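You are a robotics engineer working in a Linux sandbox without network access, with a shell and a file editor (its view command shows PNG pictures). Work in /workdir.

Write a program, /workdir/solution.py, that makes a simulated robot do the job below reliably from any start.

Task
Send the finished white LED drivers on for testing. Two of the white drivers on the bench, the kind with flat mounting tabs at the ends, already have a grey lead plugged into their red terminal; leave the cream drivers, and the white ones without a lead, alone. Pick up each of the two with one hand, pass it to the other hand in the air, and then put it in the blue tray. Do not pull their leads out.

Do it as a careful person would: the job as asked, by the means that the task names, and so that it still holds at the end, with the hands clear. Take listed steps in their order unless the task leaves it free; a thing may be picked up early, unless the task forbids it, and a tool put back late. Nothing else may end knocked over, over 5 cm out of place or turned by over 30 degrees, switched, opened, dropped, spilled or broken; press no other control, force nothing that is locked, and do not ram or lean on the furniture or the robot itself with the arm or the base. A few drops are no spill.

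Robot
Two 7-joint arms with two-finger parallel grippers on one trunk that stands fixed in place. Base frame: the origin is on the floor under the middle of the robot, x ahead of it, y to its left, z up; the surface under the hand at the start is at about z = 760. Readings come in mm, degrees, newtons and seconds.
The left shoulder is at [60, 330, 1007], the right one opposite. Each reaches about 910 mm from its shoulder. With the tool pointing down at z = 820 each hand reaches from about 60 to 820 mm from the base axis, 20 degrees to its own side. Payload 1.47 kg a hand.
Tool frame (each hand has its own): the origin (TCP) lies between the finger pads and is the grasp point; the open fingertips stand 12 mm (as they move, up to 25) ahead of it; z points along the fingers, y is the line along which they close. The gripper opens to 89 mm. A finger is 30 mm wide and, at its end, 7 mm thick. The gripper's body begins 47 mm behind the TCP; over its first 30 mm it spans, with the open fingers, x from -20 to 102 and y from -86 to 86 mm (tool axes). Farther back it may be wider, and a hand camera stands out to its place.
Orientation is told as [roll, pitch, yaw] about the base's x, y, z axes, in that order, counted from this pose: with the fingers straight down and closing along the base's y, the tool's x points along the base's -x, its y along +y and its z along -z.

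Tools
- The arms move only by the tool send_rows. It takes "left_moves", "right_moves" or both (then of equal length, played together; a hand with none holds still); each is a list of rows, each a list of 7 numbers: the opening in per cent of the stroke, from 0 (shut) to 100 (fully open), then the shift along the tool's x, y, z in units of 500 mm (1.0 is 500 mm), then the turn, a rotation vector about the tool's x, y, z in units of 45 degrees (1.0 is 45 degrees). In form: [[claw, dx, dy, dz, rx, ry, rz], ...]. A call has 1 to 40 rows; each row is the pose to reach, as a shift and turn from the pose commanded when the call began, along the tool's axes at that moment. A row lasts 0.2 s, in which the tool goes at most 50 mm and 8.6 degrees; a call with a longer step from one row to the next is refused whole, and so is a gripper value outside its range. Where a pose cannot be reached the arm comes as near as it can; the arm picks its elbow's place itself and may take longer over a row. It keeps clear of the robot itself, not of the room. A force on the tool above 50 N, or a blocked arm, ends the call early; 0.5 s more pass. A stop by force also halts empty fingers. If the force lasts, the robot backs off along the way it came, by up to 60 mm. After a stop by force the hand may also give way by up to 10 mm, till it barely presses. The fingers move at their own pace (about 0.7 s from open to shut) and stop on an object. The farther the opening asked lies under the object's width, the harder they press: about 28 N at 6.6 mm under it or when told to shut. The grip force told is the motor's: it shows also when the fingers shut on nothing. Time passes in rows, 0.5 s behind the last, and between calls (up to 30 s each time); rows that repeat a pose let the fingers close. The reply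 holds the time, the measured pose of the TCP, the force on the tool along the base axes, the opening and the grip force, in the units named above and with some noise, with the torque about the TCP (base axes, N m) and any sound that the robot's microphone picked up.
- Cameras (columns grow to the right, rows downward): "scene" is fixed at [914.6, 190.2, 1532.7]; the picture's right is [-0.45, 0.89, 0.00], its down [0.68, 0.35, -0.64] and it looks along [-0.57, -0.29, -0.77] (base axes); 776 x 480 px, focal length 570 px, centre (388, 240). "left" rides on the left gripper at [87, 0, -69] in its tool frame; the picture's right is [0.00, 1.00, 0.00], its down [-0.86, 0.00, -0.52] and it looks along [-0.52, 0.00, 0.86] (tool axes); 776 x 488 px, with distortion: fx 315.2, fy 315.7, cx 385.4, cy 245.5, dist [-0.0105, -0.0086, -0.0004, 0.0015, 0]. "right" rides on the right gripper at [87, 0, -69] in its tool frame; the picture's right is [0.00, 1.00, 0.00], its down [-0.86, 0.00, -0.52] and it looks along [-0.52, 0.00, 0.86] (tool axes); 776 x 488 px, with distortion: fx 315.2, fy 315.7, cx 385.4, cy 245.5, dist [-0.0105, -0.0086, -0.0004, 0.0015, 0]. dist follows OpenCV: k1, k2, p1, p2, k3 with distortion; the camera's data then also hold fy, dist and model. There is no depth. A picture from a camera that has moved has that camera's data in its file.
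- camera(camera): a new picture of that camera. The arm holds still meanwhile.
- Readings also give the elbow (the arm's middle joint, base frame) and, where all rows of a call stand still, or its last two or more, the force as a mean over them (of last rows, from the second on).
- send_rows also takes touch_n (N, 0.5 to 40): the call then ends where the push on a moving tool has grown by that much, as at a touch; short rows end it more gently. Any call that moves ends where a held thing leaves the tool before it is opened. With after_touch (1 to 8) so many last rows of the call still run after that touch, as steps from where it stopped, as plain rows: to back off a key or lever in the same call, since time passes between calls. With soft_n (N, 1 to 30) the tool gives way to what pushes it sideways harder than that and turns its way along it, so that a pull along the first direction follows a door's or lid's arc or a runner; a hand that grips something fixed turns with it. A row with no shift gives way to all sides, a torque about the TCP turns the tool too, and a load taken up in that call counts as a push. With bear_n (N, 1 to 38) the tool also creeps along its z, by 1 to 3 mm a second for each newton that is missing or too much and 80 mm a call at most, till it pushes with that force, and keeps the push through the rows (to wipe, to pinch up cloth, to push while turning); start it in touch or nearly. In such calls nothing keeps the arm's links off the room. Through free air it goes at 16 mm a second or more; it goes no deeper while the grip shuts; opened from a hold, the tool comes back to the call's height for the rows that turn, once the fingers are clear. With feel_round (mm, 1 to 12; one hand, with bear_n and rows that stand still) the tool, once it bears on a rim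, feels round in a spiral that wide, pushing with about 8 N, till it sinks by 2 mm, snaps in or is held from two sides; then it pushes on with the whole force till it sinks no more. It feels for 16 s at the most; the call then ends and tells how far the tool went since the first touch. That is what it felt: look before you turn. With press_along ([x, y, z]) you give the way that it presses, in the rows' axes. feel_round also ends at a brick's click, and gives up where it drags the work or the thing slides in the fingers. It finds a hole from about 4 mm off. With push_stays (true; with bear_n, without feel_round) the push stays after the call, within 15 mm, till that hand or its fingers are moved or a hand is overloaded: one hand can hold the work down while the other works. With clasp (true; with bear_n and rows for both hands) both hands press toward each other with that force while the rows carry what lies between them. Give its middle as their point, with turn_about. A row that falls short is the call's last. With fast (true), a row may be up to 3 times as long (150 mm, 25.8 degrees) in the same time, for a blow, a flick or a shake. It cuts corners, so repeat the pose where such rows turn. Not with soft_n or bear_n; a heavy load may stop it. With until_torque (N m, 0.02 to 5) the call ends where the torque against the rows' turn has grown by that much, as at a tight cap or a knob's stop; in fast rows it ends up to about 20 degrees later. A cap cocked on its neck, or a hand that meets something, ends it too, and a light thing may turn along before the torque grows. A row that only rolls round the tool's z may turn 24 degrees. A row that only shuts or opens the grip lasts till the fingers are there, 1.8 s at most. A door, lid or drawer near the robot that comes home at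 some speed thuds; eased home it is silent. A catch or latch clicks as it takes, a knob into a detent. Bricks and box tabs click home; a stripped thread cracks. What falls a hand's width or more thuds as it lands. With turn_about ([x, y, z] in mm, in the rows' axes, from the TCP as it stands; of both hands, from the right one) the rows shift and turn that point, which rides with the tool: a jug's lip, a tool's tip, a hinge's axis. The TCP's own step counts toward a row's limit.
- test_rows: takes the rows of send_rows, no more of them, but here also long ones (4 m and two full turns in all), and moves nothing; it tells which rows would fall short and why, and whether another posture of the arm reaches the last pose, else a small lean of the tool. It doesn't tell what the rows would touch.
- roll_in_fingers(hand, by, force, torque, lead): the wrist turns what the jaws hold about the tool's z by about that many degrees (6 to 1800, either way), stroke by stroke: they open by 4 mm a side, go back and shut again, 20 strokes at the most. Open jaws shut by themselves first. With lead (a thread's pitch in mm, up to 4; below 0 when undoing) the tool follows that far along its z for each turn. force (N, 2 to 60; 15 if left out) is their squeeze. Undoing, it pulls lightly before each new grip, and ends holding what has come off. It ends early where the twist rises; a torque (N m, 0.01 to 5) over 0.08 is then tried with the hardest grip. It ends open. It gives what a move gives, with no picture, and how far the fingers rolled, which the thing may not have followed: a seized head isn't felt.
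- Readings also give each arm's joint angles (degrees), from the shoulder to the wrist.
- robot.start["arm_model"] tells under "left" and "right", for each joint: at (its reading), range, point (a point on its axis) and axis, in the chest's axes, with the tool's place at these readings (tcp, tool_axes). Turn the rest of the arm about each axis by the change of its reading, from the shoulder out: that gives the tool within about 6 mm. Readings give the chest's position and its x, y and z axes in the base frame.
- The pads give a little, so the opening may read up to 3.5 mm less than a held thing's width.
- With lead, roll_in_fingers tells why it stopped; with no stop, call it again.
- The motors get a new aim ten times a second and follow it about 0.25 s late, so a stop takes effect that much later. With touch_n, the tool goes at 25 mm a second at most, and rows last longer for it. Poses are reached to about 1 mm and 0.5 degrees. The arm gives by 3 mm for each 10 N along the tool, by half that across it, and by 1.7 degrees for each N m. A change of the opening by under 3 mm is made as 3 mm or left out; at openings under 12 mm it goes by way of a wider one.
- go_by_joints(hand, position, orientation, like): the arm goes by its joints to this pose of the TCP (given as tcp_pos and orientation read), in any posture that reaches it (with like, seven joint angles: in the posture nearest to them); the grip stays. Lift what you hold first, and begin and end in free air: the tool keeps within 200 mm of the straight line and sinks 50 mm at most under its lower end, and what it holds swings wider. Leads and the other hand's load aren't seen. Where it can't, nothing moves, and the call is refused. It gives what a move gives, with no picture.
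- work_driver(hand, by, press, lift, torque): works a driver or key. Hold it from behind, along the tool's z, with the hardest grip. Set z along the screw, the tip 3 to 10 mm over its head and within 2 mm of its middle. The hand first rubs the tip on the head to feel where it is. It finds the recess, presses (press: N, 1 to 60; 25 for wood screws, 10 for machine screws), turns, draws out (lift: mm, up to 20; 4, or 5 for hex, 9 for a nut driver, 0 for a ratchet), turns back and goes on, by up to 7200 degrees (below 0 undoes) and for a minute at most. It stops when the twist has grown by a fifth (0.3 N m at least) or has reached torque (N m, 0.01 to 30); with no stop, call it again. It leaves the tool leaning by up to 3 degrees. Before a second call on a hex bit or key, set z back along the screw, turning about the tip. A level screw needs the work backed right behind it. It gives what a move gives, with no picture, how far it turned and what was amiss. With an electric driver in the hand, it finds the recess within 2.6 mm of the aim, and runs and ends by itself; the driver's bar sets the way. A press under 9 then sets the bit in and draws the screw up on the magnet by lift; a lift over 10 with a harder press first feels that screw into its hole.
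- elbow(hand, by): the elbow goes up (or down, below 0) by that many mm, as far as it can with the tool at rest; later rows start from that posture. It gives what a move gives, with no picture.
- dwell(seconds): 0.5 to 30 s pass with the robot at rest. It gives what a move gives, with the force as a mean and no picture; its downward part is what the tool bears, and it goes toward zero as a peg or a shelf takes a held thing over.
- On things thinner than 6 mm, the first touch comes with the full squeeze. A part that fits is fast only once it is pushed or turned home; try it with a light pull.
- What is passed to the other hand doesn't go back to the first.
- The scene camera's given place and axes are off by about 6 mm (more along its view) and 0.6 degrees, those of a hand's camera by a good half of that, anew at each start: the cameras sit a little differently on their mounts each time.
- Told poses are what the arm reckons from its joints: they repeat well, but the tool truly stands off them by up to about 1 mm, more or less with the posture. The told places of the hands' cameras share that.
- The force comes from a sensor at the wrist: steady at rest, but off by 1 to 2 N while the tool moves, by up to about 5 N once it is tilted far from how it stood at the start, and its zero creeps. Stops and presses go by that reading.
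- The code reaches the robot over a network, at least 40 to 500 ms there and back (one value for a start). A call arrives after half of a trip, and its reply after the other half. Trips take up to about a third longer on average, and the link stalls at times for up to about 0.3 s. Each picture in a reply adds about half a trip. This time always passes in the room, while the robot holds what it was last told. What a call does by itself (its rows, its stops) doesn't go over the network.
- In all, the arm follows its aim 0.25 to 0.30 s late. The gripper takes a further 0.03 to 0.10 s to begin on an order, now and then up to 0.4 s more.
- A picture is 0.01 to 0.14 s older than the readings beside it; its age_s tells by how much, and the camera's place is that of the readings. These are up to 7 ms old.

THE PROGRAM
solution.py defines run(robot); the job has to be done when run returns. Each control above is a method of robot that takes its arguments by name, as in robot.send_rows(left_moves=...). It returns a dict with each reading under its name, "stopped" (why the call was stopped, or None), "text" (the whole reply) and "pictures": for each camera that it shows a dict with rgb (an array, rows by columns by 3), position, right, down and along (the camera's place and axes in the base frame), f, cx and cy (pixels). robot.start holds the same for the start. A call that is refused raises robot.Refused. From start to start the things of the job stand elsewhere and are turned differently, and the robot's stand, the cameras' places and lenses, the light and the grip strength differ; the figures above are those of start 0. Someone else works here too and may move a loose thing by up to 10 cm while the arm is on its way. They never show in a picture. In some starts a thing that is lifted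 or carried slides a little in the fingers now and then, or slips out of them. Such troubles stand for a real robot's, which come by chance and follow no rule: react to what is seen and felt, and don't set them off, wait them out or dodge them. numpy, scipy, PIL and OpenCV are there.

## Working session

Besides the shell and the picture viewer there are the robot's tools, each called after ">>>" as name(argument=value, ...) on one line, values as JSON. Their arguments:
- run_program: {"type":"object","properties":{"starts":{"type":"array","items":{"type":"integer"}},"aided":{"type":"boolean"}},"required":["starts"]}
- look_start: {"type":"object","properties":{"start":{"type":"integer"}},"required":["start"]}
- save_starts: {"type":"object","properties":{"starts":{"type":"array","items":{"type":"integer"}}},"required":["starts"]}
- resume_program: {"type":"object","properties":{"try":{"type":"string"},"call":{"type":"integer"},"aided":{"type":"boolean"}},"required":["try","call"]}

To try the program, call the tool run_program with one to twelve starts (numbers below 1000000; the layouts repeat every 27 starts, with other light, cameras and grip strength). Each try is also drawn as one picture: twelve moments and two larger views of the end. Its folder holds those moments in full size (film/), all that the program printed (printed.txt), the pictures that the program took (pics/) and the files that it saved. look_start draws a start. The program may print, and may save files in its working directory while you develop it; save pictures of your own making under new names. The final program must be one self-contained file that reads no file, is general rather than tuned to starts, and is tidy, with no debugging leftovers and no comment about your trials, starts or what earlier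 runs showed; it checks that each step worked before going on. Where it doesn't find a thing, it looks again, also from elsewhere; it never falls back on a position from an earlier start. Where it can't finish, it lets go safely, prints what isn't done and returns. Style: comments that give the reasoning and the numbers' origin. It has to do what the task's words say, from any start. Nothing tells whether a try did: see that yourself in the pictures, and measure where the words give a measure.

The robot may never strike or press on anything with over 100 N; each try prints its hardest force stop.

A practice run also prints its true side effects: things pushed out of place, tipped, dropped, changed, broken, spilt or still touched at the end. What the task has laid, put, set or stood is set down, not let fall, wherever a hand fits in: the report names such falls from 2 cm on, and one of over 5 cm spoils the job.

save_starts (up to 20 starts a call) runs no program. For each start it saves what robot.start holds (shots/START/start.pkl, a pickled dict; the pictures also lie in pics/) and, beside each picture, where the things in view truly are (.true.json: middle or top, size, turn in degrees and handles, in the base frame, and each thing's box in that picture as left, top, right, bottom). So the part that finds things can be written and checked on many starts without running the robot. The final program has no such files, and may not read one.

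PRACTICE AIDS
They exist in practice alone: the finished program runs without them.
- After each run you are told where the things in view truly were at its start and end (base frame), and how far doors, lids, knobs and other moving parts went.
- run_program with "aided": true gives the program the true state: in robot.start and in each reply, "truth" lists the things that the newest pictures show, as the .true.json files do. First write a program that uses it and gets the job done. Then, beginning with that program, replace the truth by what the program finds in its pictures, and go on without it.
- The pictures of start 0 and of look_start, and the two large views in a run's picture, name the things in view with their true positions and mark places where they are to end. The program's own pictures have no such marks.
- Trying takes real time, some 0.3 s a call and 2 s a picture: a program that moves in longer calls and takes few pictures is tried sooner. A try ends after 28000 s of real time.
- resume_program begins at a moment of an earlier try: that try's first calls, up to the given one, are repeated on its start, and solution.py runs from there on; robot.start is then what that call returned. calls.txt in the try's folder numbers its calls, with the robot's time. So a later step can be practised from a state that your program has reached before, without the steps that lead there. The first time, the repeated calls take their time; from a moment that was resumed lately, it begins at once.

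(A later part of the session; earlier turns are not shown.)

```bash
cd /workdir && ls && wc -l src/* && cat build.sh && grep -n "def away" -A12 src/*.py && grep -n "\.away(" src/*.py
```

```text
build.sh
dev
pics
runs
shots
solution.py
src
start0
   89 src/a_geo.py
  130 src/b_view.py
  127 src/c_face.py
  208 src/d_find.py
  205 src/e_arms.py
  449 src/f_job.py
 1208 total
#!/bin/bash
# ./build.sh [dev files appended...]
cd /workdir; cat src/[a-z]_*.py "$@" > solution.py; python3 -c "import ast;ast.parse(open('/workdir/solution.py').read())" && wc -l solution.py
src/d_find.py:33:    def away(self, other):
src/d_find.py-34-        return np.linalg.norm(self.centre - other.centre)
src/d_find.py-35-
src/d_find.py-36-    def moved(self, by):
src/d_find.py-37-        return Lie(self.face, by @ self.pose)
src/d_find.py-38-
src/d_find.py-39-
src/d_find.py-40-class Sighting(Lie):
src/d_find.py-41-    """A driver as one view shows it."""
src/d_find.py-42-
src/d_find.py-43-    def __init__(self, face, rough, view):
src/d_find.py-44-        """Fits the face from a rough pose of it."""
src/d_find.py-45-        fitted, self.match = face.fit(rough, view)
src/d_find.py:64:        if all(sighting.away(known) > 30 for known in drivers):
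src/f_job.py:95:            if other is not driver and not other.lost and nearest and nearest.away(other.lie) < 30:
src/f_job.py:257:            slid = cramped or (hindered is not None and lie.away(hindered) < 8)
```

```bash
cd /workdir && cat src/f_job.py
```

```text
# ------------------------------------------------------------------ the job

PASS = BENCH + 220  # TCP height of the pass: the lead hangs down by 140 mm, over a rim 40 mm high
OVERVIEW = 110  # from this far over its grip the camera sees a driver, its lead and the room round it
CLOSE = 48  # from this far it sees the place to 2 mm, and the fingertips are still 25 mm clear
FLAT = 7  # one view gives a tilt to about 4 degrees, so a driver that shows less than this lies flat
MISHAPS = 12  # as many are put up with for each driver: slips come by chance, also several in a row


def lying(face):
    """The pose of a driver on the plane z = 0 with this face up."""
    return rigid((0, 0, 10.5), (0, 0, 0) if face is LABEL else (0, 180, 0))


class Driver:
    """One of the two drivers that are to be sent on."""

    def __init__(self, lie, hand):
        self.lie = lie  # as it was last seen, or as it should lie now
        self.hand = hand  # the arm that last dealt with it
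        self.lost = False  # it has to be looked for
        self.last_spot = lie.centre[:2]  # where that search begins
        self.passed = False
        self.laid = False  # set down in the tray by the hand that it was passed to
        self.done = False  # and seen lying there since
        self.mishaps = 0


class Job(Body):
    def __init__(self, robot):
        super().__init__(robot)
        self.drivers = []
        self.tray = None
        self.giver, self.taker = self.arms
        self.meeting = None  # x and y of the pass

    def other(self, arm):
        return self.arms[arm is self.arms[0]]

    # ---- looking

    def survey(self, spots):
        """Looks at a spot of the bench with each of these arms, from three sides."""
        views = {arm: [] if arm.camera.pairs else [self.look(arm)] for arm in spots}
        for arm in spots:
            if arm.load is None:
                arm.opening = 100  # wide open, the fingers hide least
        twists = (-155, -65, 25)
        for twist in twists if min(arm.wrist for arm in spots) < -65 else twists[::-1]:
            self.move({arm: upright(*spot, PASS, arm.yaw_for(spot, twist)) for arm, spot in spots.items()})
            for arm in spots:
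                views[arm].append(self.look(arm))
        for arm in spots:
            if not arm.camera.calibrated:
                arm.camera.calibrate(views[arm])
        return [view for arm in spots for view in views[arm][-3:]]

    def sweeps(self):
        """Views of the bench, from further places each time that more are asked for.

        Each shows some 250 mm round its spot; up to x = 590 the hand keeps off the cartons at the back.
        """
        for x, y in ((520, 200), (590, 330), (450, 450), (420, 170)):
            yield self.survey({arm: (x, arm.side * y) for arm in self.arms})

    def find_all(self):
        """Finds the tray and the two wired drivers, and shares the work out between the hands."""
        views, wired = [], []
        for fresh in self.sweeps():
            views += fresh
            self.tray = find_tray(views)
            wired = [s for s in distinct(sight_level(views, [LABEL])) if s.wired]
            if len(wired) < 2:
                wired = [s for s in distinct(sight_level(views, lifts=(0, 20))) if s.wired]
            if len(wired) >= 2 and self.tray is not None and all(arm.camera.calibrated for arm in self.arms):
                break
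        if self.tray is None or not wired:
            raise DeadEnd("the blue tray was not found" if wired else "no wired white driver was found")
        wired = sorted(wired, key=lambda s: -s.lead)[:2]
        x, y, _ = np.mean([s.centre for s in wired], axis=0)
        self.giver, self.taker = self.arms[::1 if y > self.tray[1, 3] else -1]
        # The drivers lie well in from the bench's edge, so what slips in a pass there stays on the bench.
        self.meeting = np.clip(x, 480, 595), 60 * self.taker.side
        # The one nearer the tray goes first, so that the other is not carried over it.
        wired.sort(key=lambda s: np.linalg.norm(s.centre - self.tray[:3, 3]))
        self.drivers = [Driver(s, self.giver) for s in wired]

    def tell_apart(self, driver, sightings):
        """Of these sightings, the wired one nearest to where this driver was, leaving out the other driver."""
        wired = [s for s in distinct(sightings) if s.wired]
        for other in self.drivers:
            nearest = min(wired, key=other.lie.away, default=None)
            if other is not driver and not other.lost and nearest and nearest.away(other.lie) < 30:
                wired.remove(nearest)
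        return min(wired, key=driver.lie.away, default=None)

    def recognise(self, driver, view):
        """Notes how a driver lies in a view that should show it. Tells whether it does."""
        seen = sight_near(driver.lie, view)
        if not seen.real:  # someone may have moved it
            seen = self.tell_apart(driver, sight_level([view])) or seen
        if seen.likely:
            driver.lie = seen
        return seen.likely

    def look_again(self, arm, driver):
        """Looks at the driver under the hand; from a second side too, as glare can blind one view."""
        if self.recognise(driver, self.look(arm)):
            return
        here, above = arm.pose, raised(arm.pose, PASS)
        self.move({arm: above})
        self.move({arm: above @ rigid(turn=(0, 0, np.copysign(90, arm.side * arm.wrist)))})
        if not self.recognise(driver, self.look(arm)):
            raise Trouble("the driver is not where it was")
        self.move({arm: above})
        self.move({arm: here}, touch_n=5)

    def update_tray(self, views, guess=None):
        """Takes over the tray's pose as these views show it. Tells by how far it has moved, or None."""
        tray = find_tray(views, guess)
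        if tray is None:
            return None
        if apart(tray, self.tray)[1] > 90:  # it looks the same turned end for end
            tray = tray @ level(0, 0, 0, 180)
        for driver in self.drivers:
            if driver.laid:  # it goes where the tray goes
                driver.lie = driver.lie.moved(tray @ inverse(self.tray))
        moved, self.tray = apart(tray, self.tray)[0], tray
        return moved

    def find_again(self, driver):
        """Looks for a lost driver, first round the place where it was lost and then all over the bench."""
        spot = np.clip(driver.last_spot, (450, -450), (590, 450))
        near = self.survey({self.arms[bool(spot[1] < 0)]: spot})
        for views in itertools.chain([near], self.sweeps()):
            self.update_tray(views)
            for lifts in ((0,), (18, 36)):  # on the bench, or else propped up on something
                seen = self.tell_apart(driver, sight_level(views, lifts=lifts))
                if seen:
                    driver.lie, driver.lost = seen, False
                    driver.done = driver.laid = driver.laid and self.in_tray(driver)
                    return
        raise DeadEnd("it was lost and could not be found again")

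    def in_tray(self, driver):
        """Whether it lies within the walls and under the rim."""
        return (outside_tray(self.tray, apply(driver.lie.pose, HOUSING)).max() < 2
                and driver.lie.centre[2] < BENCH + TRAY_RIM - 10)

    def feel_load(self, arm, view):
        """Notes how the driver sits in the hand now: it may have slid in the fingers."""
        load = sight_load(arm.face, arm.load, arm.pose, view)
        if load is not None:
            arm.load = load

    # ---- picking up

    def rise(self, arm):
        if arm.pose[2, 3] < CARRY - 5:
            self.move({arm: raised(arm.pose, CARRY)})

    def parking(self, arm):
        """Out to its own side, where the other arm can pass it; with a load, well over the bench."""
        if arm.load is not None:
            return upright(self.meeting[0], arm.side * 120, PASS, 180)
        return upright(400, arm.side * 400, PASS + 20, 180)

    def park(self, arm):
        if apart(arm.pose, self.parking(arm))[0] > 5:
            self.rise(arm)
            self.move({arm: self.parking(arm)})
        self.unwind(arm)

    def grasp_of(self, lie):
        """The tool's pose for gripping a driver as it lies."""
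        top = lie.top
        if lie.tilt < FLAT:  # likewise on the bench or the tray's floor, if within the 3 mm that a view gives
            flat = BENCH + lie.face.height + (TRAY_FLOOR if outside_tray(self.tray, lie.centre) < 0 else 0)
            top = level(*top[:2, 3], top[2, 3] if top[2, 3] > flat + 4 else flat, heading_of(top))
        return top @ inverse(lie.face.place) @ lie.face.grip

    def hover(self, arm, driver):
        """Brings the open hand upright over a driver, by looking and correcting in turn."""
        def over():
            grasp = self.grasp_of(driver.lie)
            return upright(*grasp[:3, 3] + (0, 0, OVERVIEW), yaw_and_lean(grasp)[0])

        arm.opening = BESIDE
        for _ in range(4):
            goal = over()
            if np.linalg.norm(goal[:2, 3] - arm.pose[:2, 3]) > 60 or apart(goal, arm.pose)[1] > 45:
                self.rise(arm)  # past the upright reach stand the cartons, so that part of the way is felt
                self.move({arm: upright(*arm.toward(goal[:2, 3]), max(CARRY, goal[2, 3]), yaw_and_lean(goal)[0])})
            self.move({arm: goal}, touch_n=5)
            self.look_again(arm, driver)
            gap, angle = apart(goal, over())
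            if gap < 15 and angle < 12:
                return
        raise Trouble("the driver does not keep its place")

    def take(self, arm, driver, slack):
        """Lowers the fingers beside a driver and shuts them. Tells whether they hold it.

        A shallow grip would let it pivot out, so they must get within slack of the full depth.
        """
        aim = self.grasp_of(driver.lie)
        if self.move({arm: back(aim, CLOSE)}, touch_n=4):
            return False
        self.recognise(driver, self.look(arm))  # this only refines the aim: touch and grip will tell the rest
        grasp = self.grasp_of(driver.lie)
        gap, angle = apart(aim, grasp)
        if gap > 12 or angle > 15:
            return False
        for distance in (30, 0):  # into line first, then straight down
            if self.move({arm: back(grasp, distance)}, touch_n=3):
                break
        short = -apply(inverse(grasp), arm.pose[:3, 3])[2]
        if short < slack:
            if short > 1:
                self.move({arm: back(arm.pose, 1)})  # off what the fingers have touched
            self.grip(arm, SHUT_ON)
            if arm.gripping:
                arm.face, arm.load = driver.lie.face, rigid((0, 0, short)) @ inverse(driver.lie.face.grip)
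                return True
            self.grip(arm, BESIDE)
        self.move({arm: back(grasp, CLOSE)})
        return False

    def slide(self, arm, driver, least):
        """Slides a driver to freer room at least this far away, with the fingertips pressed on its top."""
        seen = driver.lie
        # A longer way has to be clearly better: the lead sweeps along, over whatever lies there.
        shifts = [s for s in grid(45, 45, 3.0).reshape(-1, 3) if least < np.linalg.norm(s) < 45]
        costs = crowding([rigid(s) @ seen.pose for s in shifts], seen, seen.view, self.tray)
        costs += [0.01 * max(0, arm.beyond(seen.centre + s)) for s in shifts]  # an upright grip is surer
        shift = rigid(shifts[np.argmin(costs + 0.003 * np.linalg.norm(shifts, axis=1))])
        press = upright(*seen.top[:3, 3] + (0, 0, 25), yaw_and_lean(arm.pose)[0])  # nearly shut fingers stand out 25 mm
        arm.opening = NARROW
        self.move({arm: back(press, 25)}, touch_n=4)
        if self.move({arm: back(press, -10)}, touch_n=3):
            self.follow({arm: shift @ arm.pose}, pace=4.0, bear_n=5)  # the pads hold better than the bench
            driver.lie = seen.moved(shift)
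        self.move({arm: back(arm.pose, 25)})

    def pick(self, arm, driver):
        """Takes a driver off the bench and lifts it; where a finger finds no room, makes some first."""
        driver.hand = arm
        self.park(self.other(arm))
        hindered, slid = None, False  # how it lay when the fingers last failed to get it
        for attempt in range(14):
            self.hover(arm, driver)
            lie = driver.lie
            # Fingertips that went down astride the tray's wall would lift the tray as well.
            cramped = on_wall(self.tray, apply(lie.pose, finger_room(lie.face, tips_only=slid))).any()
            slid = cramped or (hindered is not None and lie.away(hindered) < 8)
            hindered = None if slid else lie
            if slid:
                self.slide(arm, driver, least=6 + 2 * attempt)
            elif self.take(arm, driver, slack=3.5 + 0.5 * attempt):
                if driver.lie.tilt >= FLAT:  # lifted straight up, a tab could catch on what it is propped against
                    self.move({arm: back(arm.pose, 80)})
                self.rise(arm)
                return
        raise DeadEnd("the fingers found no room beside it")

    # ---- passing and setting down

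    def hand_over(self, driver):
        """Passes the driver in the air, with the hands level and face to face.

        Each hand grips its own end from its own face, so the taker's grip is as deep as the giver's.
        """
        giver, taker, (x, y) = self.giver, self.taker, self.meeting
        offer = frame((1, 0, 0), (0, -giver.side, 0), (x, y, PASS))  # the cameras point away from the trunk
        other_face = PLATE if giver.face is LABEL else LABEL
        beside = giver.face.grip[0, 3] - other_face.grip[0, 3]
        taker.opening = WIDE
        self.move({giver: upright(x, y + giver.side * 60, PASS, 180),
                   taker: upright(x, y + taker.side * 250, PASS, 180)})
        self.move({giver: offer, taker: offer @ rigid((beside, 0, 100), (180, 0, 0))})
        self.feel_load(giver, self.look(giver))
        depth = apply(giver.load, other_face.grip[:3, 3])[2]
        take = giver.pose @ rigid((beside, 0, depth), (180, 0, 0))
        self.move({taker: back(take, 30)})
        if self.move({taker: take}, touch_n=5):
            raise Trouble("the taking hand met something")
        self.grip(taker, SHUT_ON)
        if not taker.gripping:
            raise Trouble("the taking hand got no grip")
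        taker.load, taker.face = inverse(taker.pose) @ giver.pose @ giver.load, other_face
        giver.load, driver.hand = None, taker
        self.grip(giver, WIDE)
        driver.passed = True
        self.move({giver: back(giver.pose, 100)})
        self.move({arm: self.parking(arm) for arm in self.arms})

    def slots(self, face, second):
        """The two poses of a driver in the tray: across its ends, each lead running along it.

        45 mm from the middle leaves room for a finger at the wall and for the lead's 135 mm. Both
        lie off toward their red ends, by 23 mm together, so that a plug clears the other's tab.
        """
        return [self.tray @ level(0, 0, TRAY_FLOOR, heading) @ lying(face) @ rigid((15 if second else 8, 45, 0))
                for heading in (90, 270)]

    def view_tray(self, arm, yaw):
        """A view of the whole tray from above, looking about for it if it has been moved."""
        self.rise(arm)
        for _ in range(3):
            self.move({arm: upright(*arm.toward(self.tray[:2, 3]), CARRY, yaw)})
            view = self.look(arm)
            moved = self.update_tray([view])
            if moved is None:
                self.update_tray(self.survey({arm: arm.toward(self.tray[:2, 3])}))
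            elif moved < 25:  # else part of it may have been out of sight
                return view
        raise Trouble("the tray does not keep its place")

    def place(self, driver):
        """Sets the held driver down in the tray, and makes sure of all that should lie there."""
        arm = self.taker
        inside = [d.lie.centre for d in self.drivers if d is not driver and self.in_tray(d)]

        def cost(slot):  # 80 mm between centres leaves room for a finger; then the least turn of the wrist
            crowd = sum(max(0, 80 - np.linalg.norm(slot[:3, 3] - centre)) for centre in inside)
            return 10 * crowd + arm.path(raised(slot @ inverse(arm.load), CARRY))[2]

        which = int(np.argmin([cost(slot) for slot in self.slots(arm.face, bool(inside))]))

        def release():
            return self.slots(arm.face, bool(inside))[which] @ inverse(arm.load)

        self.feel_load(arm, self.view_tray(arm, yaw_and_lean(release())[0]))
        self.move({arm: back(release(), 60)})  # a finger's tips clear the rim by 20 mm
        moved = self.update_tray([self.look(arm)], self.tray)
        if moved is None or moved > 8:
            raise Trouble("the tray is not where it was")
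        self.set_down(arm, driver, release())
        driver.laid = True
        view = self.view_tray(arm, yaw_and_lean(arm.pose)[0])
        for each in self.drivers:
            if each.laid:
                each.done = self.recognise(each, view) and self.in_tray(each)
                each.lost, each.last_spot = not each.done, self.tray[:2, 3]
        if not driver.done:
            raise Trouble("the driver is not seen lying in the tray")

    def put_aside(self, arm, driver):
        """Sets the held driver down on bare bench, where both hands reach it."""
        x, _ = self.meeting
        self.rise(arm)
        self.park(self.other(arm))
        self.move({arm: upright(x, 0, PASS, 180)})
        view = self.look(arm)
        self.feel_load(arm, view)
        spots = [p for p in apply(rigid((x, 0, 0)), grid(80, 150, 10.0).reshape(-1, 3))
                 if all(a.beyond(p) < -15 for a in self.arms) and outside_tray(self.tray, p) > 40]
        poses = [level(*p[:2], BENCH, heading) @ lying(arm.face) for p in spots for heading in range(0, 360, 45)]
        release = poses[np.argmin(crowding(poses, driver.lie, view, self.tray))] @ inverse(arm.load)
        self.move({arm: raised(release, CARRY)})
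        self.set_down(arm, driver, release)

    def set_down(self, arm, driver, release):
        """Lowers the held driver till it bears, lets go and draws the hand off."""
        for height in (60, 25, -8):  # the last is past its place, so that it is sure to touch
            if self.move({arm: raised(release, release[2, 3] + height)}, **({"touch_n": 2.5} if height < 60 else {})):
                break
        # On a lead it bears 4 mm early. Higher up it would fall off what it has met, so try afresh.
        if arm.pose[2, 3] > release[2, 3] + 12 and driver.mishaps < MISHAPS / 2:
            raise Trouble("something lies where the driver should go")
        driver.lie, arm.load = Lie(arm.face, arm.pose @ arm.load), None
        self.grip(arm, BESIDE)
        self.move({arm: back(arm.pose, CLOSE)})

    # ---- the whole

    def step(self, driver):
        """Does the next thing that this driver needs."""
        giver, taker = self.giver, self.taker
        if giver.load is not None:
            self.hand_over(driver)
        elif taker.load is not None and driver.passed:
            self.place(driver)
        elif taker.load is not None:  # only fetched, from where the giver could not reach it
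            self.put_aside(taker, driver)
        elif driver.lost:
            self.find_again(driver)
        elif taker.reaches(driver.lie.centre) and (driver.passed or not giver.reaches(driver.lie.centre)):
            self.pick(taker, driver)  # once it is passed, it stays the taker's job
        elif giver.reaches(driver.lie.centre):
            driver.passed = False
            self.pick(giver, driver)
        else:
            raise DeadEnd("it lies out of reach")

    def draw_back(self):
        """Gets the hands out of the way: the empty ones first, and those straight back along the fingers."""
        arms = sorted(self.arms, key=lambda arm: arm.load is not None)
        for arm in arms:
            with contextlib.suppress(Trouble):
                if arm.load is None and arm.opening == SHUT_ON:
                    self.grip(arm, BESIDE)
                if arm.load is None and (arm.pose[2, 3] < CARRY - 5 or arm.pose[2, 2] > -0.5):
                    self.follow({arm: back(arm.pose, 80)})
        for arm in arms:
            with contextlib.suppress(Trouble):
                self.park(arm)

    def let_go(self, driver):
        """On giving up: a held driver is laid on bare bench, or else on whatever is under the hand."""
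        for arm in self.arms:
            with contextlib.suppress(Trouble):
                if arm.load is not None:
                    self.put_aside(arm, driver)
            with contextlib.suppress(Trouble):
                if arm.load is not None:
                    self.follow({arm: raised(arm.pose, BENCH)}, touch_n=3)
            arm.load = None
        self.draw_back()

    def deliver(self, driver):
        """Works on a driver till it lies in the tray, or has to be given up."""
        while not driver.done and driver.mishaps < MISHAPS:
            try:
                self.step(driver)
            except Trouble as trouble:
                print(f"Setback: {trouble}.")
                driver.mishaps += MISHAPS if isinstance(trouble, DeadEnd) else 1
                if not driver.lost:
                    driver.last_spot = driver.hand.pose[:2, 3].copy()
                self.draw_back()
                driver.lost = all(arm.load is None for arm in self.arms)
        if not driver.done:
            self.let_go(driver)


def run(robot):
    job = Job(robot)
    try:
        job.find_all()
    except Trouble as trouble:
        print(f"Setback: {trouble}.")
    for driver in 2 * job.drivers:  # twice, in case the second has disturbed the first
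        job.deliver(driver)
    job.draw_back()
    left = 2 - sum(driver.done for driver in job.drivers)
    print(f"Not done: {left} of the two drivers not set down in the tray." if left else "Both drivers lie in the tray.")
```

```bash
cd /workdir && cat src/d_find.py && cat src/c_face.py
```

```text
FACES = LABEL, PLATE
HOUSING = box((-40, 40), (-18.5, 18.5), (-10.5, 10.5))  # round the housing and its tabs


def trace_lead(pose, view):
    """Follows a cable from the red terminal of a driver at this pose.

    Returns how clearly the weakest quarter of it stands out (a step in log brightness), and its
    course in the driver's frame. The lead is stiff, so a parabola describes it.
    """
    along = np.linspace(0.1, 0.9, 40)
    slant, bend = (a.reshape(-1, 1) for a in np.meshgrid(np.arange(-45, 46, 2.5), np.arange(-30, 31, 2.5)))
    courses = np.stack(np.broadcast_arrays(33 + slant * along + bend * along ** 2, -14 - 94 * along, 0.0), axis=-1)
    points = apply(pose, courses.reshape(-1, 1, 3) + np.outer(np.arange(-4, 4.1), (1, 0, 0)))
    points = points.reshape(len(courses), -1, 3)
    profiles = view.sample(view.tone, points).reshape(len(courses), 4, -1, 9).mean(axis=2)
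    # Second differences answer to a line of 4 mm, but not to the even slope of a shadow.
    lines = abs(2 * profiles[..., 2:-2] - profiles[..., :-4] - profiles[..., 4:]).max(axis=2) / 2
    clear = np.where(view.sees(points).all(axis=1), lines.min(axis=1), 0)
    return float(clear.max()), courses[np.argmax(clear)]


class Lie:
    """How a driver lies: its pose, and the face that it shows."""

    def __init__(self, face, pose):
        self.face, self.pose = face, pose
        self.centre, self.top = pose[:3, 3], pose @ face.place
        self.tilt = np.degrees(np.arccos(np.clip(self.top[2, 2], -1, 1)))

    def away(self, other):
        return np.linalg.norm(self.centre - other.centre)

    def moved(self, by):
        return Lie(self.face, by @ self.pose)


class Sighting(Lie):
    """A driver as one view shows it."""

    def __init__(self, face, rough, view):
        """Fits the face from a rough pose of it."""
        fitted, self.match = face.fit(rough, view)
        pose = fitted @ inverse(face.place)
        # One view tells the distance only by the size: to a pixel, which is 5 per cent at 300 mm.
        # Within that the driver is taken to rest on the bench, and it never lies under it.
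        sight = pose[:3, 3] - view.pose[:3, 3]
        to_bench = (BENCH - 1 - apply(pose, HOUSING)[:, 2].min()) / sight[2]
        super().__init__(face, rigid(sight * min(to_bench, np.linalg.norm(sight) / 6000)) @ pose)
        self.view = view
        # A face correlates with its drawing at 0.8 to 0.9, at about 0.65 where a wall shades or
        # partly hides it; other things stay under 0.55.
        self.real, self.likely = self.match > 0.68, self.match > 0.58
        self.lead, self.course = trace_lead(self.pose, view) if self.likely else (0.0, None)
        self.wired = self.lead > 0.05  # a cable gives 0.06 to 0.2, bare or scratched bench up to 0.03


def distinct(sightings):
    """The best sighting of each driver, wired ones first. Centres lie a housing's width apart at least."""
    drivers = []
    for sighting in sorted((s for s in sightings if s.real), key=lambda s: (not s.wired, -s.match)):
        if all(sighting.away(known) > 30 for known in drivers):
            drivers.append(sighting)
    return drivers


def sight_level(views, faces=FACES, lifts=(0,)):
    """Sightings of drivers that lie about level with one of these faces up, this far above the bench."""
    return [Sighting(face, rough, view) for view, face, lift in itertools.product(views, faces, lifts)
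            for rough in face.search(view, BENCH + face.height + lift)]


def sight_tilted(view, point, headings):
    """Sightings of a driver in any attitude, with its centre near a point.

    The stiff lead cannot point into the bench, so the driver can only be rolled lead upward.
    """
    poses = [level(*point, heading) @ rigid(turn=(0, pitch, 0)) @ rigid(turn=(-roll, 0, 0))
             for heading in headings for pitch in (-22, 0, 22) for roll in range(0, 181, 18)]
    tries = [(score, face, rough) for face in FACES
             for score, rough in face.shifted([pose @ face.place for pose in poses], view)]
    return [Sighting(face, rough, view) for _, face, rough in sorted(tries, key=lambda t: -t[0])[:5]]


def sight_near(lie, view):
    """The best sighting of a driver that should lie about like this."""
    seen = [Sighting(lie.face, lie.top, view)]
    if seen[0].match < 0.8:
        seen += sight_tilted(view, lie.centre, heading_of(lie.pose) + np.arange(-30, 31, 10))
    return max(seen, key=lambda s: s.match)


def sight_load(face, load, tool, view):
    """The pose of a held driver in the tool's frame, sought round this one; None if it is not seen."""
    wanted, seen = face.compare(view, 1.1)

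    def slid(by):  # the jaws leave it free only to shift along x and z and to pitch about y
        return rigid((by[0], 0, by[1]), (0, by[2], 0)) @ load

    def miss(by):
        return -seen(tool @ slid(by) @ face.place) @ wanted

    first = min(itertools.product(range(-10, 11, 2), range(-4, 17, 2), (-12, 0, 12)), key=miss)
    best = refine(miss, first, (1, 1, 4))
    return slid(best) if -miss(best) > 0.45 else None  # in the hand's shade it matches at 0.55 to 0.85


# ------------------------------------------------------------------ the tray
# Its frame lies on the bench under its middle, with x along the longer side.

TRAY_HALF = np.array([100.0, 75.0])  # at the rim, outside; measured as the drivers were
TRAY_RIM, TRAY_FLOOR = 40.0, 3.0
TRAY_HULL = np.vstack([box((inset - x, x - inset), (inset - y, y - inset), (z,))
                       for x, y in (TRAY_HALF - (4, 0), TRAY_HALF - (0, 4))  # rounded corners
                       for z, inset in ((0, 3), (TRAY_RIM, 0))])  # the walls lean out by 3 mm


def outside_tray(tray, points):
    """How far the points lie outside the tray's outline, seen from above; below 0 is inside."""
    return (abs(apply(inverse(tray), points)[..., :2]) - TRAY_HALF).max(axis=-1)


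def tray_evidence(view):
    """For each pixel: 1 for the tray's blue, -1 for other things, 0 where the hand may hide it."""
    _, green, blue = np.moveaxis(np.log(blur(view.rgb, 1.0) + 10), 2, 0)
    cast = np.median((blue - green)[view.tone >= np.percentile(view.tone, 90)])  # the brightest tenth is white
    # Log blue over green is 0.25 or more on the tray, and 0.1 at most on the bench and the teal floor.
    evidence = np.clip((blue - green - cast - 0.17) / 0.06, -1, 1)
    hidden = evidence[int(view.centre[1] + 0.08 * view.focal[1]):]  # from the fingertips' row down
    hidden[hidden < 0] = 0
    return evidence


def find_tray(views, guess=None):
    """The tray's pose, or None if the views don't show it (near the guess, if there is one)."""
    evidence = [tray_evidence(view) for view in views]
    if guess is None:
        step = 5.0
        ground = apply(level(500, 0, BENCH + TRAY_RIM / 2), grid(450, 750, step))  # all that the arms reach
        votes = sum(view.sample(e, ground) * view.sees(ground) for view, e in zip(views, evidence))
        votes = np.clip(votes, -1, 1).astype(np.float32)
        headings = np.arange(0, 180, 10)
        outs = [outside_tray(level(0, 0, 0, heading), grid(160, 160, step)) for heading in headings]
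        scores = [cv2.filter2D(votes, -1, (out < 0) - 0.5 * ((out > 10) & (out < 35))) for out in outs]
        which, row, column = np.unravel_index(np.argmax(scores), np.shape(scores))
        guess = level(*ground[row, column, :2], BENCH, headings[which])

    def outlines(place):
        for view, e in zip(views, evidence):
            corners = view.pixels(apply(level(place[0], place[1], BENCH, place[2]), TRAY_HULL))
            hull = np.round(cv2.convexHull(corners) * 16).astype(np.int32)
            yield e, cv2.fillConvexPoly(np.zeros(e.shape, np.uint8), hull, 255, cv2.LINE_AA, 4)

    place = refine(lambda at: -sum(np.vdot(e, inside) for e, inside in outlines(at)),
                   (*guess[:2, 3], heading_of(guess)), (10, 10, 6))

    # The outline must be blue but for what lies in it, and a band round it must not be.
    blue = other = beyond = 0
    for e, inside in outlines(place):
        band = cv2.dilate(inside, np.ones((27, 27))) > cv2.dilate(inside, np.ones((11, 11)))
        blue += (e[inside > 0] > 0).sum()
        other += (e[inside > 0] < 0).sum()
        beyond += (e[band] > 0).sum()
    if blue > 5000 and other < 0.5 * blue and beyond < 0.015 * blue:
        return level(place[0], place[1], BENCH, place[2])
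    return None


# ------------------------------------------------------------------ free room


def finger_room(face, tips_only=False):
    """Points that the open fingers take up, in the driver's frame, with 2 mm to spare.

    They stand from 22 to 29 mm off its middle at the tips, and to 38 mm at the height of a rim.
    """
    points = grid(17, 31 if tips_only else 40, 2.0).reshape(-1, 3)
    return points[abs(points[:, 1]) > 19] + (face.grip[0, 3], 0, 0)


def on_wall(tray, points):
    return abs(outside_tray(tray, points) + 3) < 4  # from the rim's outside to the wall's foot


def crowding(poses, seen, view, tray):
    """How much would be in the way of this driver, and of the fingers beside it, at each pose."""
    step = 2.0
    ground = view.ground(BENCH + 5, step)
    tone = view.sample(view.tone, ground)
    busy = np.maximum(abs(contrast(tone, step, 1.4)) - 0.25, 0)  # edges, less the grain
    # What is under half as bright as the bench, and not the tray, is the floor or some dark thing.
    busy[(tone < np.percentile(view.tone, 90) - 0.8) & (outside_tray(tray, ground) > 0)] = 1
    if view is seen.view:  # the driver, its shadow and its lead go along, so they are not in the way
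        own = np.zeros(view.tone.shape, np.uint8)
        cv2.fillConvexPoly(own, cv2.convexHull(view.pixels(apply(seen.pose, HOUSING * 1.12))).astype(np.int32), 1)
        cable = np.vstack([seen.course - (7, 0, 0), seen.course[::-1] + (7, 0, 0)])
        cv2.fillPoly(own, [view.pixels(apply(seen.pose, cable)).astype(np.int32)], 1)
        busy[view.sample(own, ground) > 0] = 0
    busy[~view.sees(ground)] = 1
    busy[on_wall(tray, ground)] = 5

    def under(points):
        at = np.array([(apply(pose, points) - ground[0, 0])[:, :2] / step for pose in poses], np.float32)
        return cv2.remap(busy.astype(np.float32), at, None, cv2.INTER_LINEAR, borderValue=1).mean(axis=1)

    return 2 * under(finger_room(seen.face)) + under(grid(41, 19, 2.0).reshape(-1, 3)) + 0.2 * under(seen.course)


# ------------------------------------------------------------------ the drivers
# A driver's own frame lies in the middle of its housing: x points to the end with the red
# terminal, z out of the printed top, and the lead runs off along -y. All its sizes here were
# measured in rectified close-ups.


def contrast(tone, step, fine):
    """The edges and ink of a rectified picture, capped so that no strong edge outvotes the rest."""
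    return np.tanh((blur(tone, fine / step) - blur(tone, 3 * fine / step)) / 0.07)


def standard(values):
    """Centred and of length 1, so that the dot product of two is their correlation."""
    return unit(values - values.mean())


class Face:
    """A flat face of a driver, drawn from its outline and its blocks of print."""

    HALF = 48  # half the side of the square that it is drawn on
    DOT = 0.25  # mm to a pixel of the drawing
    ROUGH = (2.0, 1.6)  # mm to a pixel, and of blur, for searching

    def __init__(self, place, grip, outline, ink):
        self.place = place  # in the driver's frame, z out of the face
        self.grip = grip  # the pose, in the driver's frame, of a tool that comes from this side
        self.height = 2 * np.linalg.norm(place[:3, 3])  # over the bench when this face is up
        self.outline = np.array(outline, float)
        shade = np.full(grid(self.HALF, self.HALF, self.DOT).shape[:2], 0.7, np.float32)
        inside = np.zeros(shade.shape, np.uint8)
        self._fill(shade, outline, 1.0)  # white plastic, brighter than the shade round it
        self._fill(inside, outline, 1)
        for x0, x1, y0, y1, grey in ink:
            self._fill(shade, [(x0, y0), (x1, y0), (x1, y1), (x0, y1)], grey)
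        self.tone = np.log(blur(shade, 0.6 / self.DOT))
        self.area = cv2.dilate(inside, np.ones((17, 17))).astype(np.float32)  # with a rim of 2 mm

    def _fill(self, image, corners, value):
        cv2.fillPoly(image, [np.round((np.array(corners) + self.HALF) / self.DOT).astype(np.int32)], value)

    def _drawn(self, points, step, fine):
        """The contrast that the face should show at a grid of its points, and where that counts."""
        at = ((points[..., :2] + self.HALF) / self.DOT).astype(np.float32)
        tone, area = (cv2.remap(image, at, None, cv2.INTER_LINEAR, borderMode=cv2.BORDER_REPLICATE)
                      for image in (self.tone, self.area))
        return contrast(tone, step, fine), area > 0.5

    def _stencil(self, points):
        """A function that scores this face at every place of a rough picture, as drawn at these points."""
        wanted, area = self._drawn(points, *self.ROUGH)
        wanted[area], wanted[~area] = standard(wanted[area]), 0
        area, grain = area.astype(np.float32), 0.03 * area.sum()  # keeps a bare surface from scoring
        return lambda top: cv2.filter2D(top, -1, wanted) / np.sqrt(cv2.filter2D(top * top, -1, area) + grain)

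    def _rough(self, view, points):
        return contrast(view.sample(view.tone, points), *self.ROUGH) * view.sees(points)

    def search(self, view, height, most=4):
        """Rough poses of this face lying level at a height: the best matches over all headings."""
        ground, square = view.ground(height, self.ROUGH[0]), grid(self.HALF, self.HALF, self.ROUGH[0])
        top = self._rough(view, ground)
        headings = np.arange(0, 360, 6)  # half a step moves a driver's end by one pixel
        scores = [self._stencil(apply(level(0, 0, 0, -heading), square))(top) for heading in headings]
        best, which = np.max(scores, axis=0), np.argmax(scores, axis=0)
        rows, columns = np.nonzero((best == cv2.dilate(best, np.ones((15, 15)))) & (best > 0.35))
        order = np.argsort(-best[rows, columns])[:most]
        return [level(*ground[r, c], headings[which[r, c]]) for r, c in zip(rows[order], columns[order])]

    def shifted(self, poses, view):
        """For each pose that shows this face to the view: its best score within 20 mm, and the pose there."""
        half = abs(self.outline).max(axis=0) + 4
        stencil, points = self._stencil(grid(*half, self.ROUGH[0])), grid(*half + 20, self.ROUGH[0])
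        near = (abs(points) <= 20).all(axis=2)
        for pose in poses:
            if unit(view.pose[:3, 3] - pose[:3, 3]) @ pose[:3, 2] > 0.4:  # at a flatter angle print blurs
                scores = stencil(self._rough(view, apply(pose, points)))[near]
                yield scores.max(), pose @ rigid(points[near][scores.argmax()])

    def compare(self, view, fine):
        """The drawing as a vector, and a function that gives the view's like vector for a pose."""
        step = 0.8 * fine
        points = grid(*(abs(self.outline).max(axis=0) + 7), step)
        wanted, area = self._drawn(points, step, fine)

        def seen(pose):
            return standard(contrast(view.sample(view.tone, apply(pose, points)), step, fine)[area])

        return standard(wanted[area]), seen

    def fit(self, pose, view):
        """Aligns the face with the view, by Gauss-Newton steps from a pose right to about 3 mm.

        Returns the pose, and the correlation between drawing and picture there.
        """
        probes = [rigid(move[:3], move[3:]) for move in 0.4 * np.eye(6)]
        for fine in (1.6, 0.9):
            wanted, seen = self.compare(view, fine)
            for _ in range(12):
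                now = seen(pose)
                slopes = np.column_stack([(seen(pose @ probe) - now) / 0.4 for probe in probes])
                move = np.linalg.solve(slopes.T @ slopes + 1e-4 * np.eye(6), slopes.T @ (wanted - now))
                pose = pose @ rigid(move[:3], move[3:])
                if abs(move).max() < 0.05:
                    break
            match = float(seen(pose) @ wanted)
            if match < 0.5:
                break
        return pose, match


# Ink is given as x from, x to, y from, y to, and brightness with white as 1.
# The two grips lie side by side: 33 mm leaves 3 mm between fingers 30 mm wide, and the finger at
# x = 11 ends 5 mm short of the lead. Fingertips reach 23 mm past the TCP, so from 14.5 mm they
# stop 2 mm short of the far face. The hand's camera is over the end away from the lead.
LABEL = Face(
    rigid((0, 0, 10.5)), frame((-1, 0, 0), (0, 0, -1), (11, 0, 14.5)),
    [(-30.2, -17.5), (18, -17.5), (18, 0), (30.2, 0), (30.2, 17.5), (-18, 17.5), (-18, 0), (-30.2, 0)],
    [(-1.4, 20.3, 4.3, 9.1, 0.52), (0.2, 18.8, 10.4, 15.3, 0.65), (22.5, 28.7, 5.9, 12.8, 0.55),  # rating, maker, code
     (-15.7, -6.8, 10.2, 13.7, 0.82), (-15.8, -7.6, 3.9, 7.1, 0.82), (-28.8, -15.8, -10.6, -6.5, 0.8),  # signs
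     (-14.7, 15.3, -2.6, -0.4, 0.85), (-8.3, 15.3, -11.6, -3.4, 0.89), (-18, 15.4, -15.5, -13.5, 0.76)])  # small print
PLATE = Face(
    rigid((0, 0, -10.5), (0, 180, 0)), frame((-1, 0, 0), (0, 0, 1), (-22, 0, -14.5)),
    [(-40, 18.5), (-40, 2), (-34.5, 2), (-34.5, -2), (-40, -2), (-40, -11.5), (-34.5, -18.5),
     (40, -18.5), (40, -2), (34.5, -2), (34.5, 2), (40, 2), (40, 11.5), (34.5, 18.5)],
    [(-24, -18, -9, 10, 0.77), (-12, -5.4, -2.6, 4.6, 0.73), (-3, 20, -4, 5.5, 0.91)])  # date, code, lot
```

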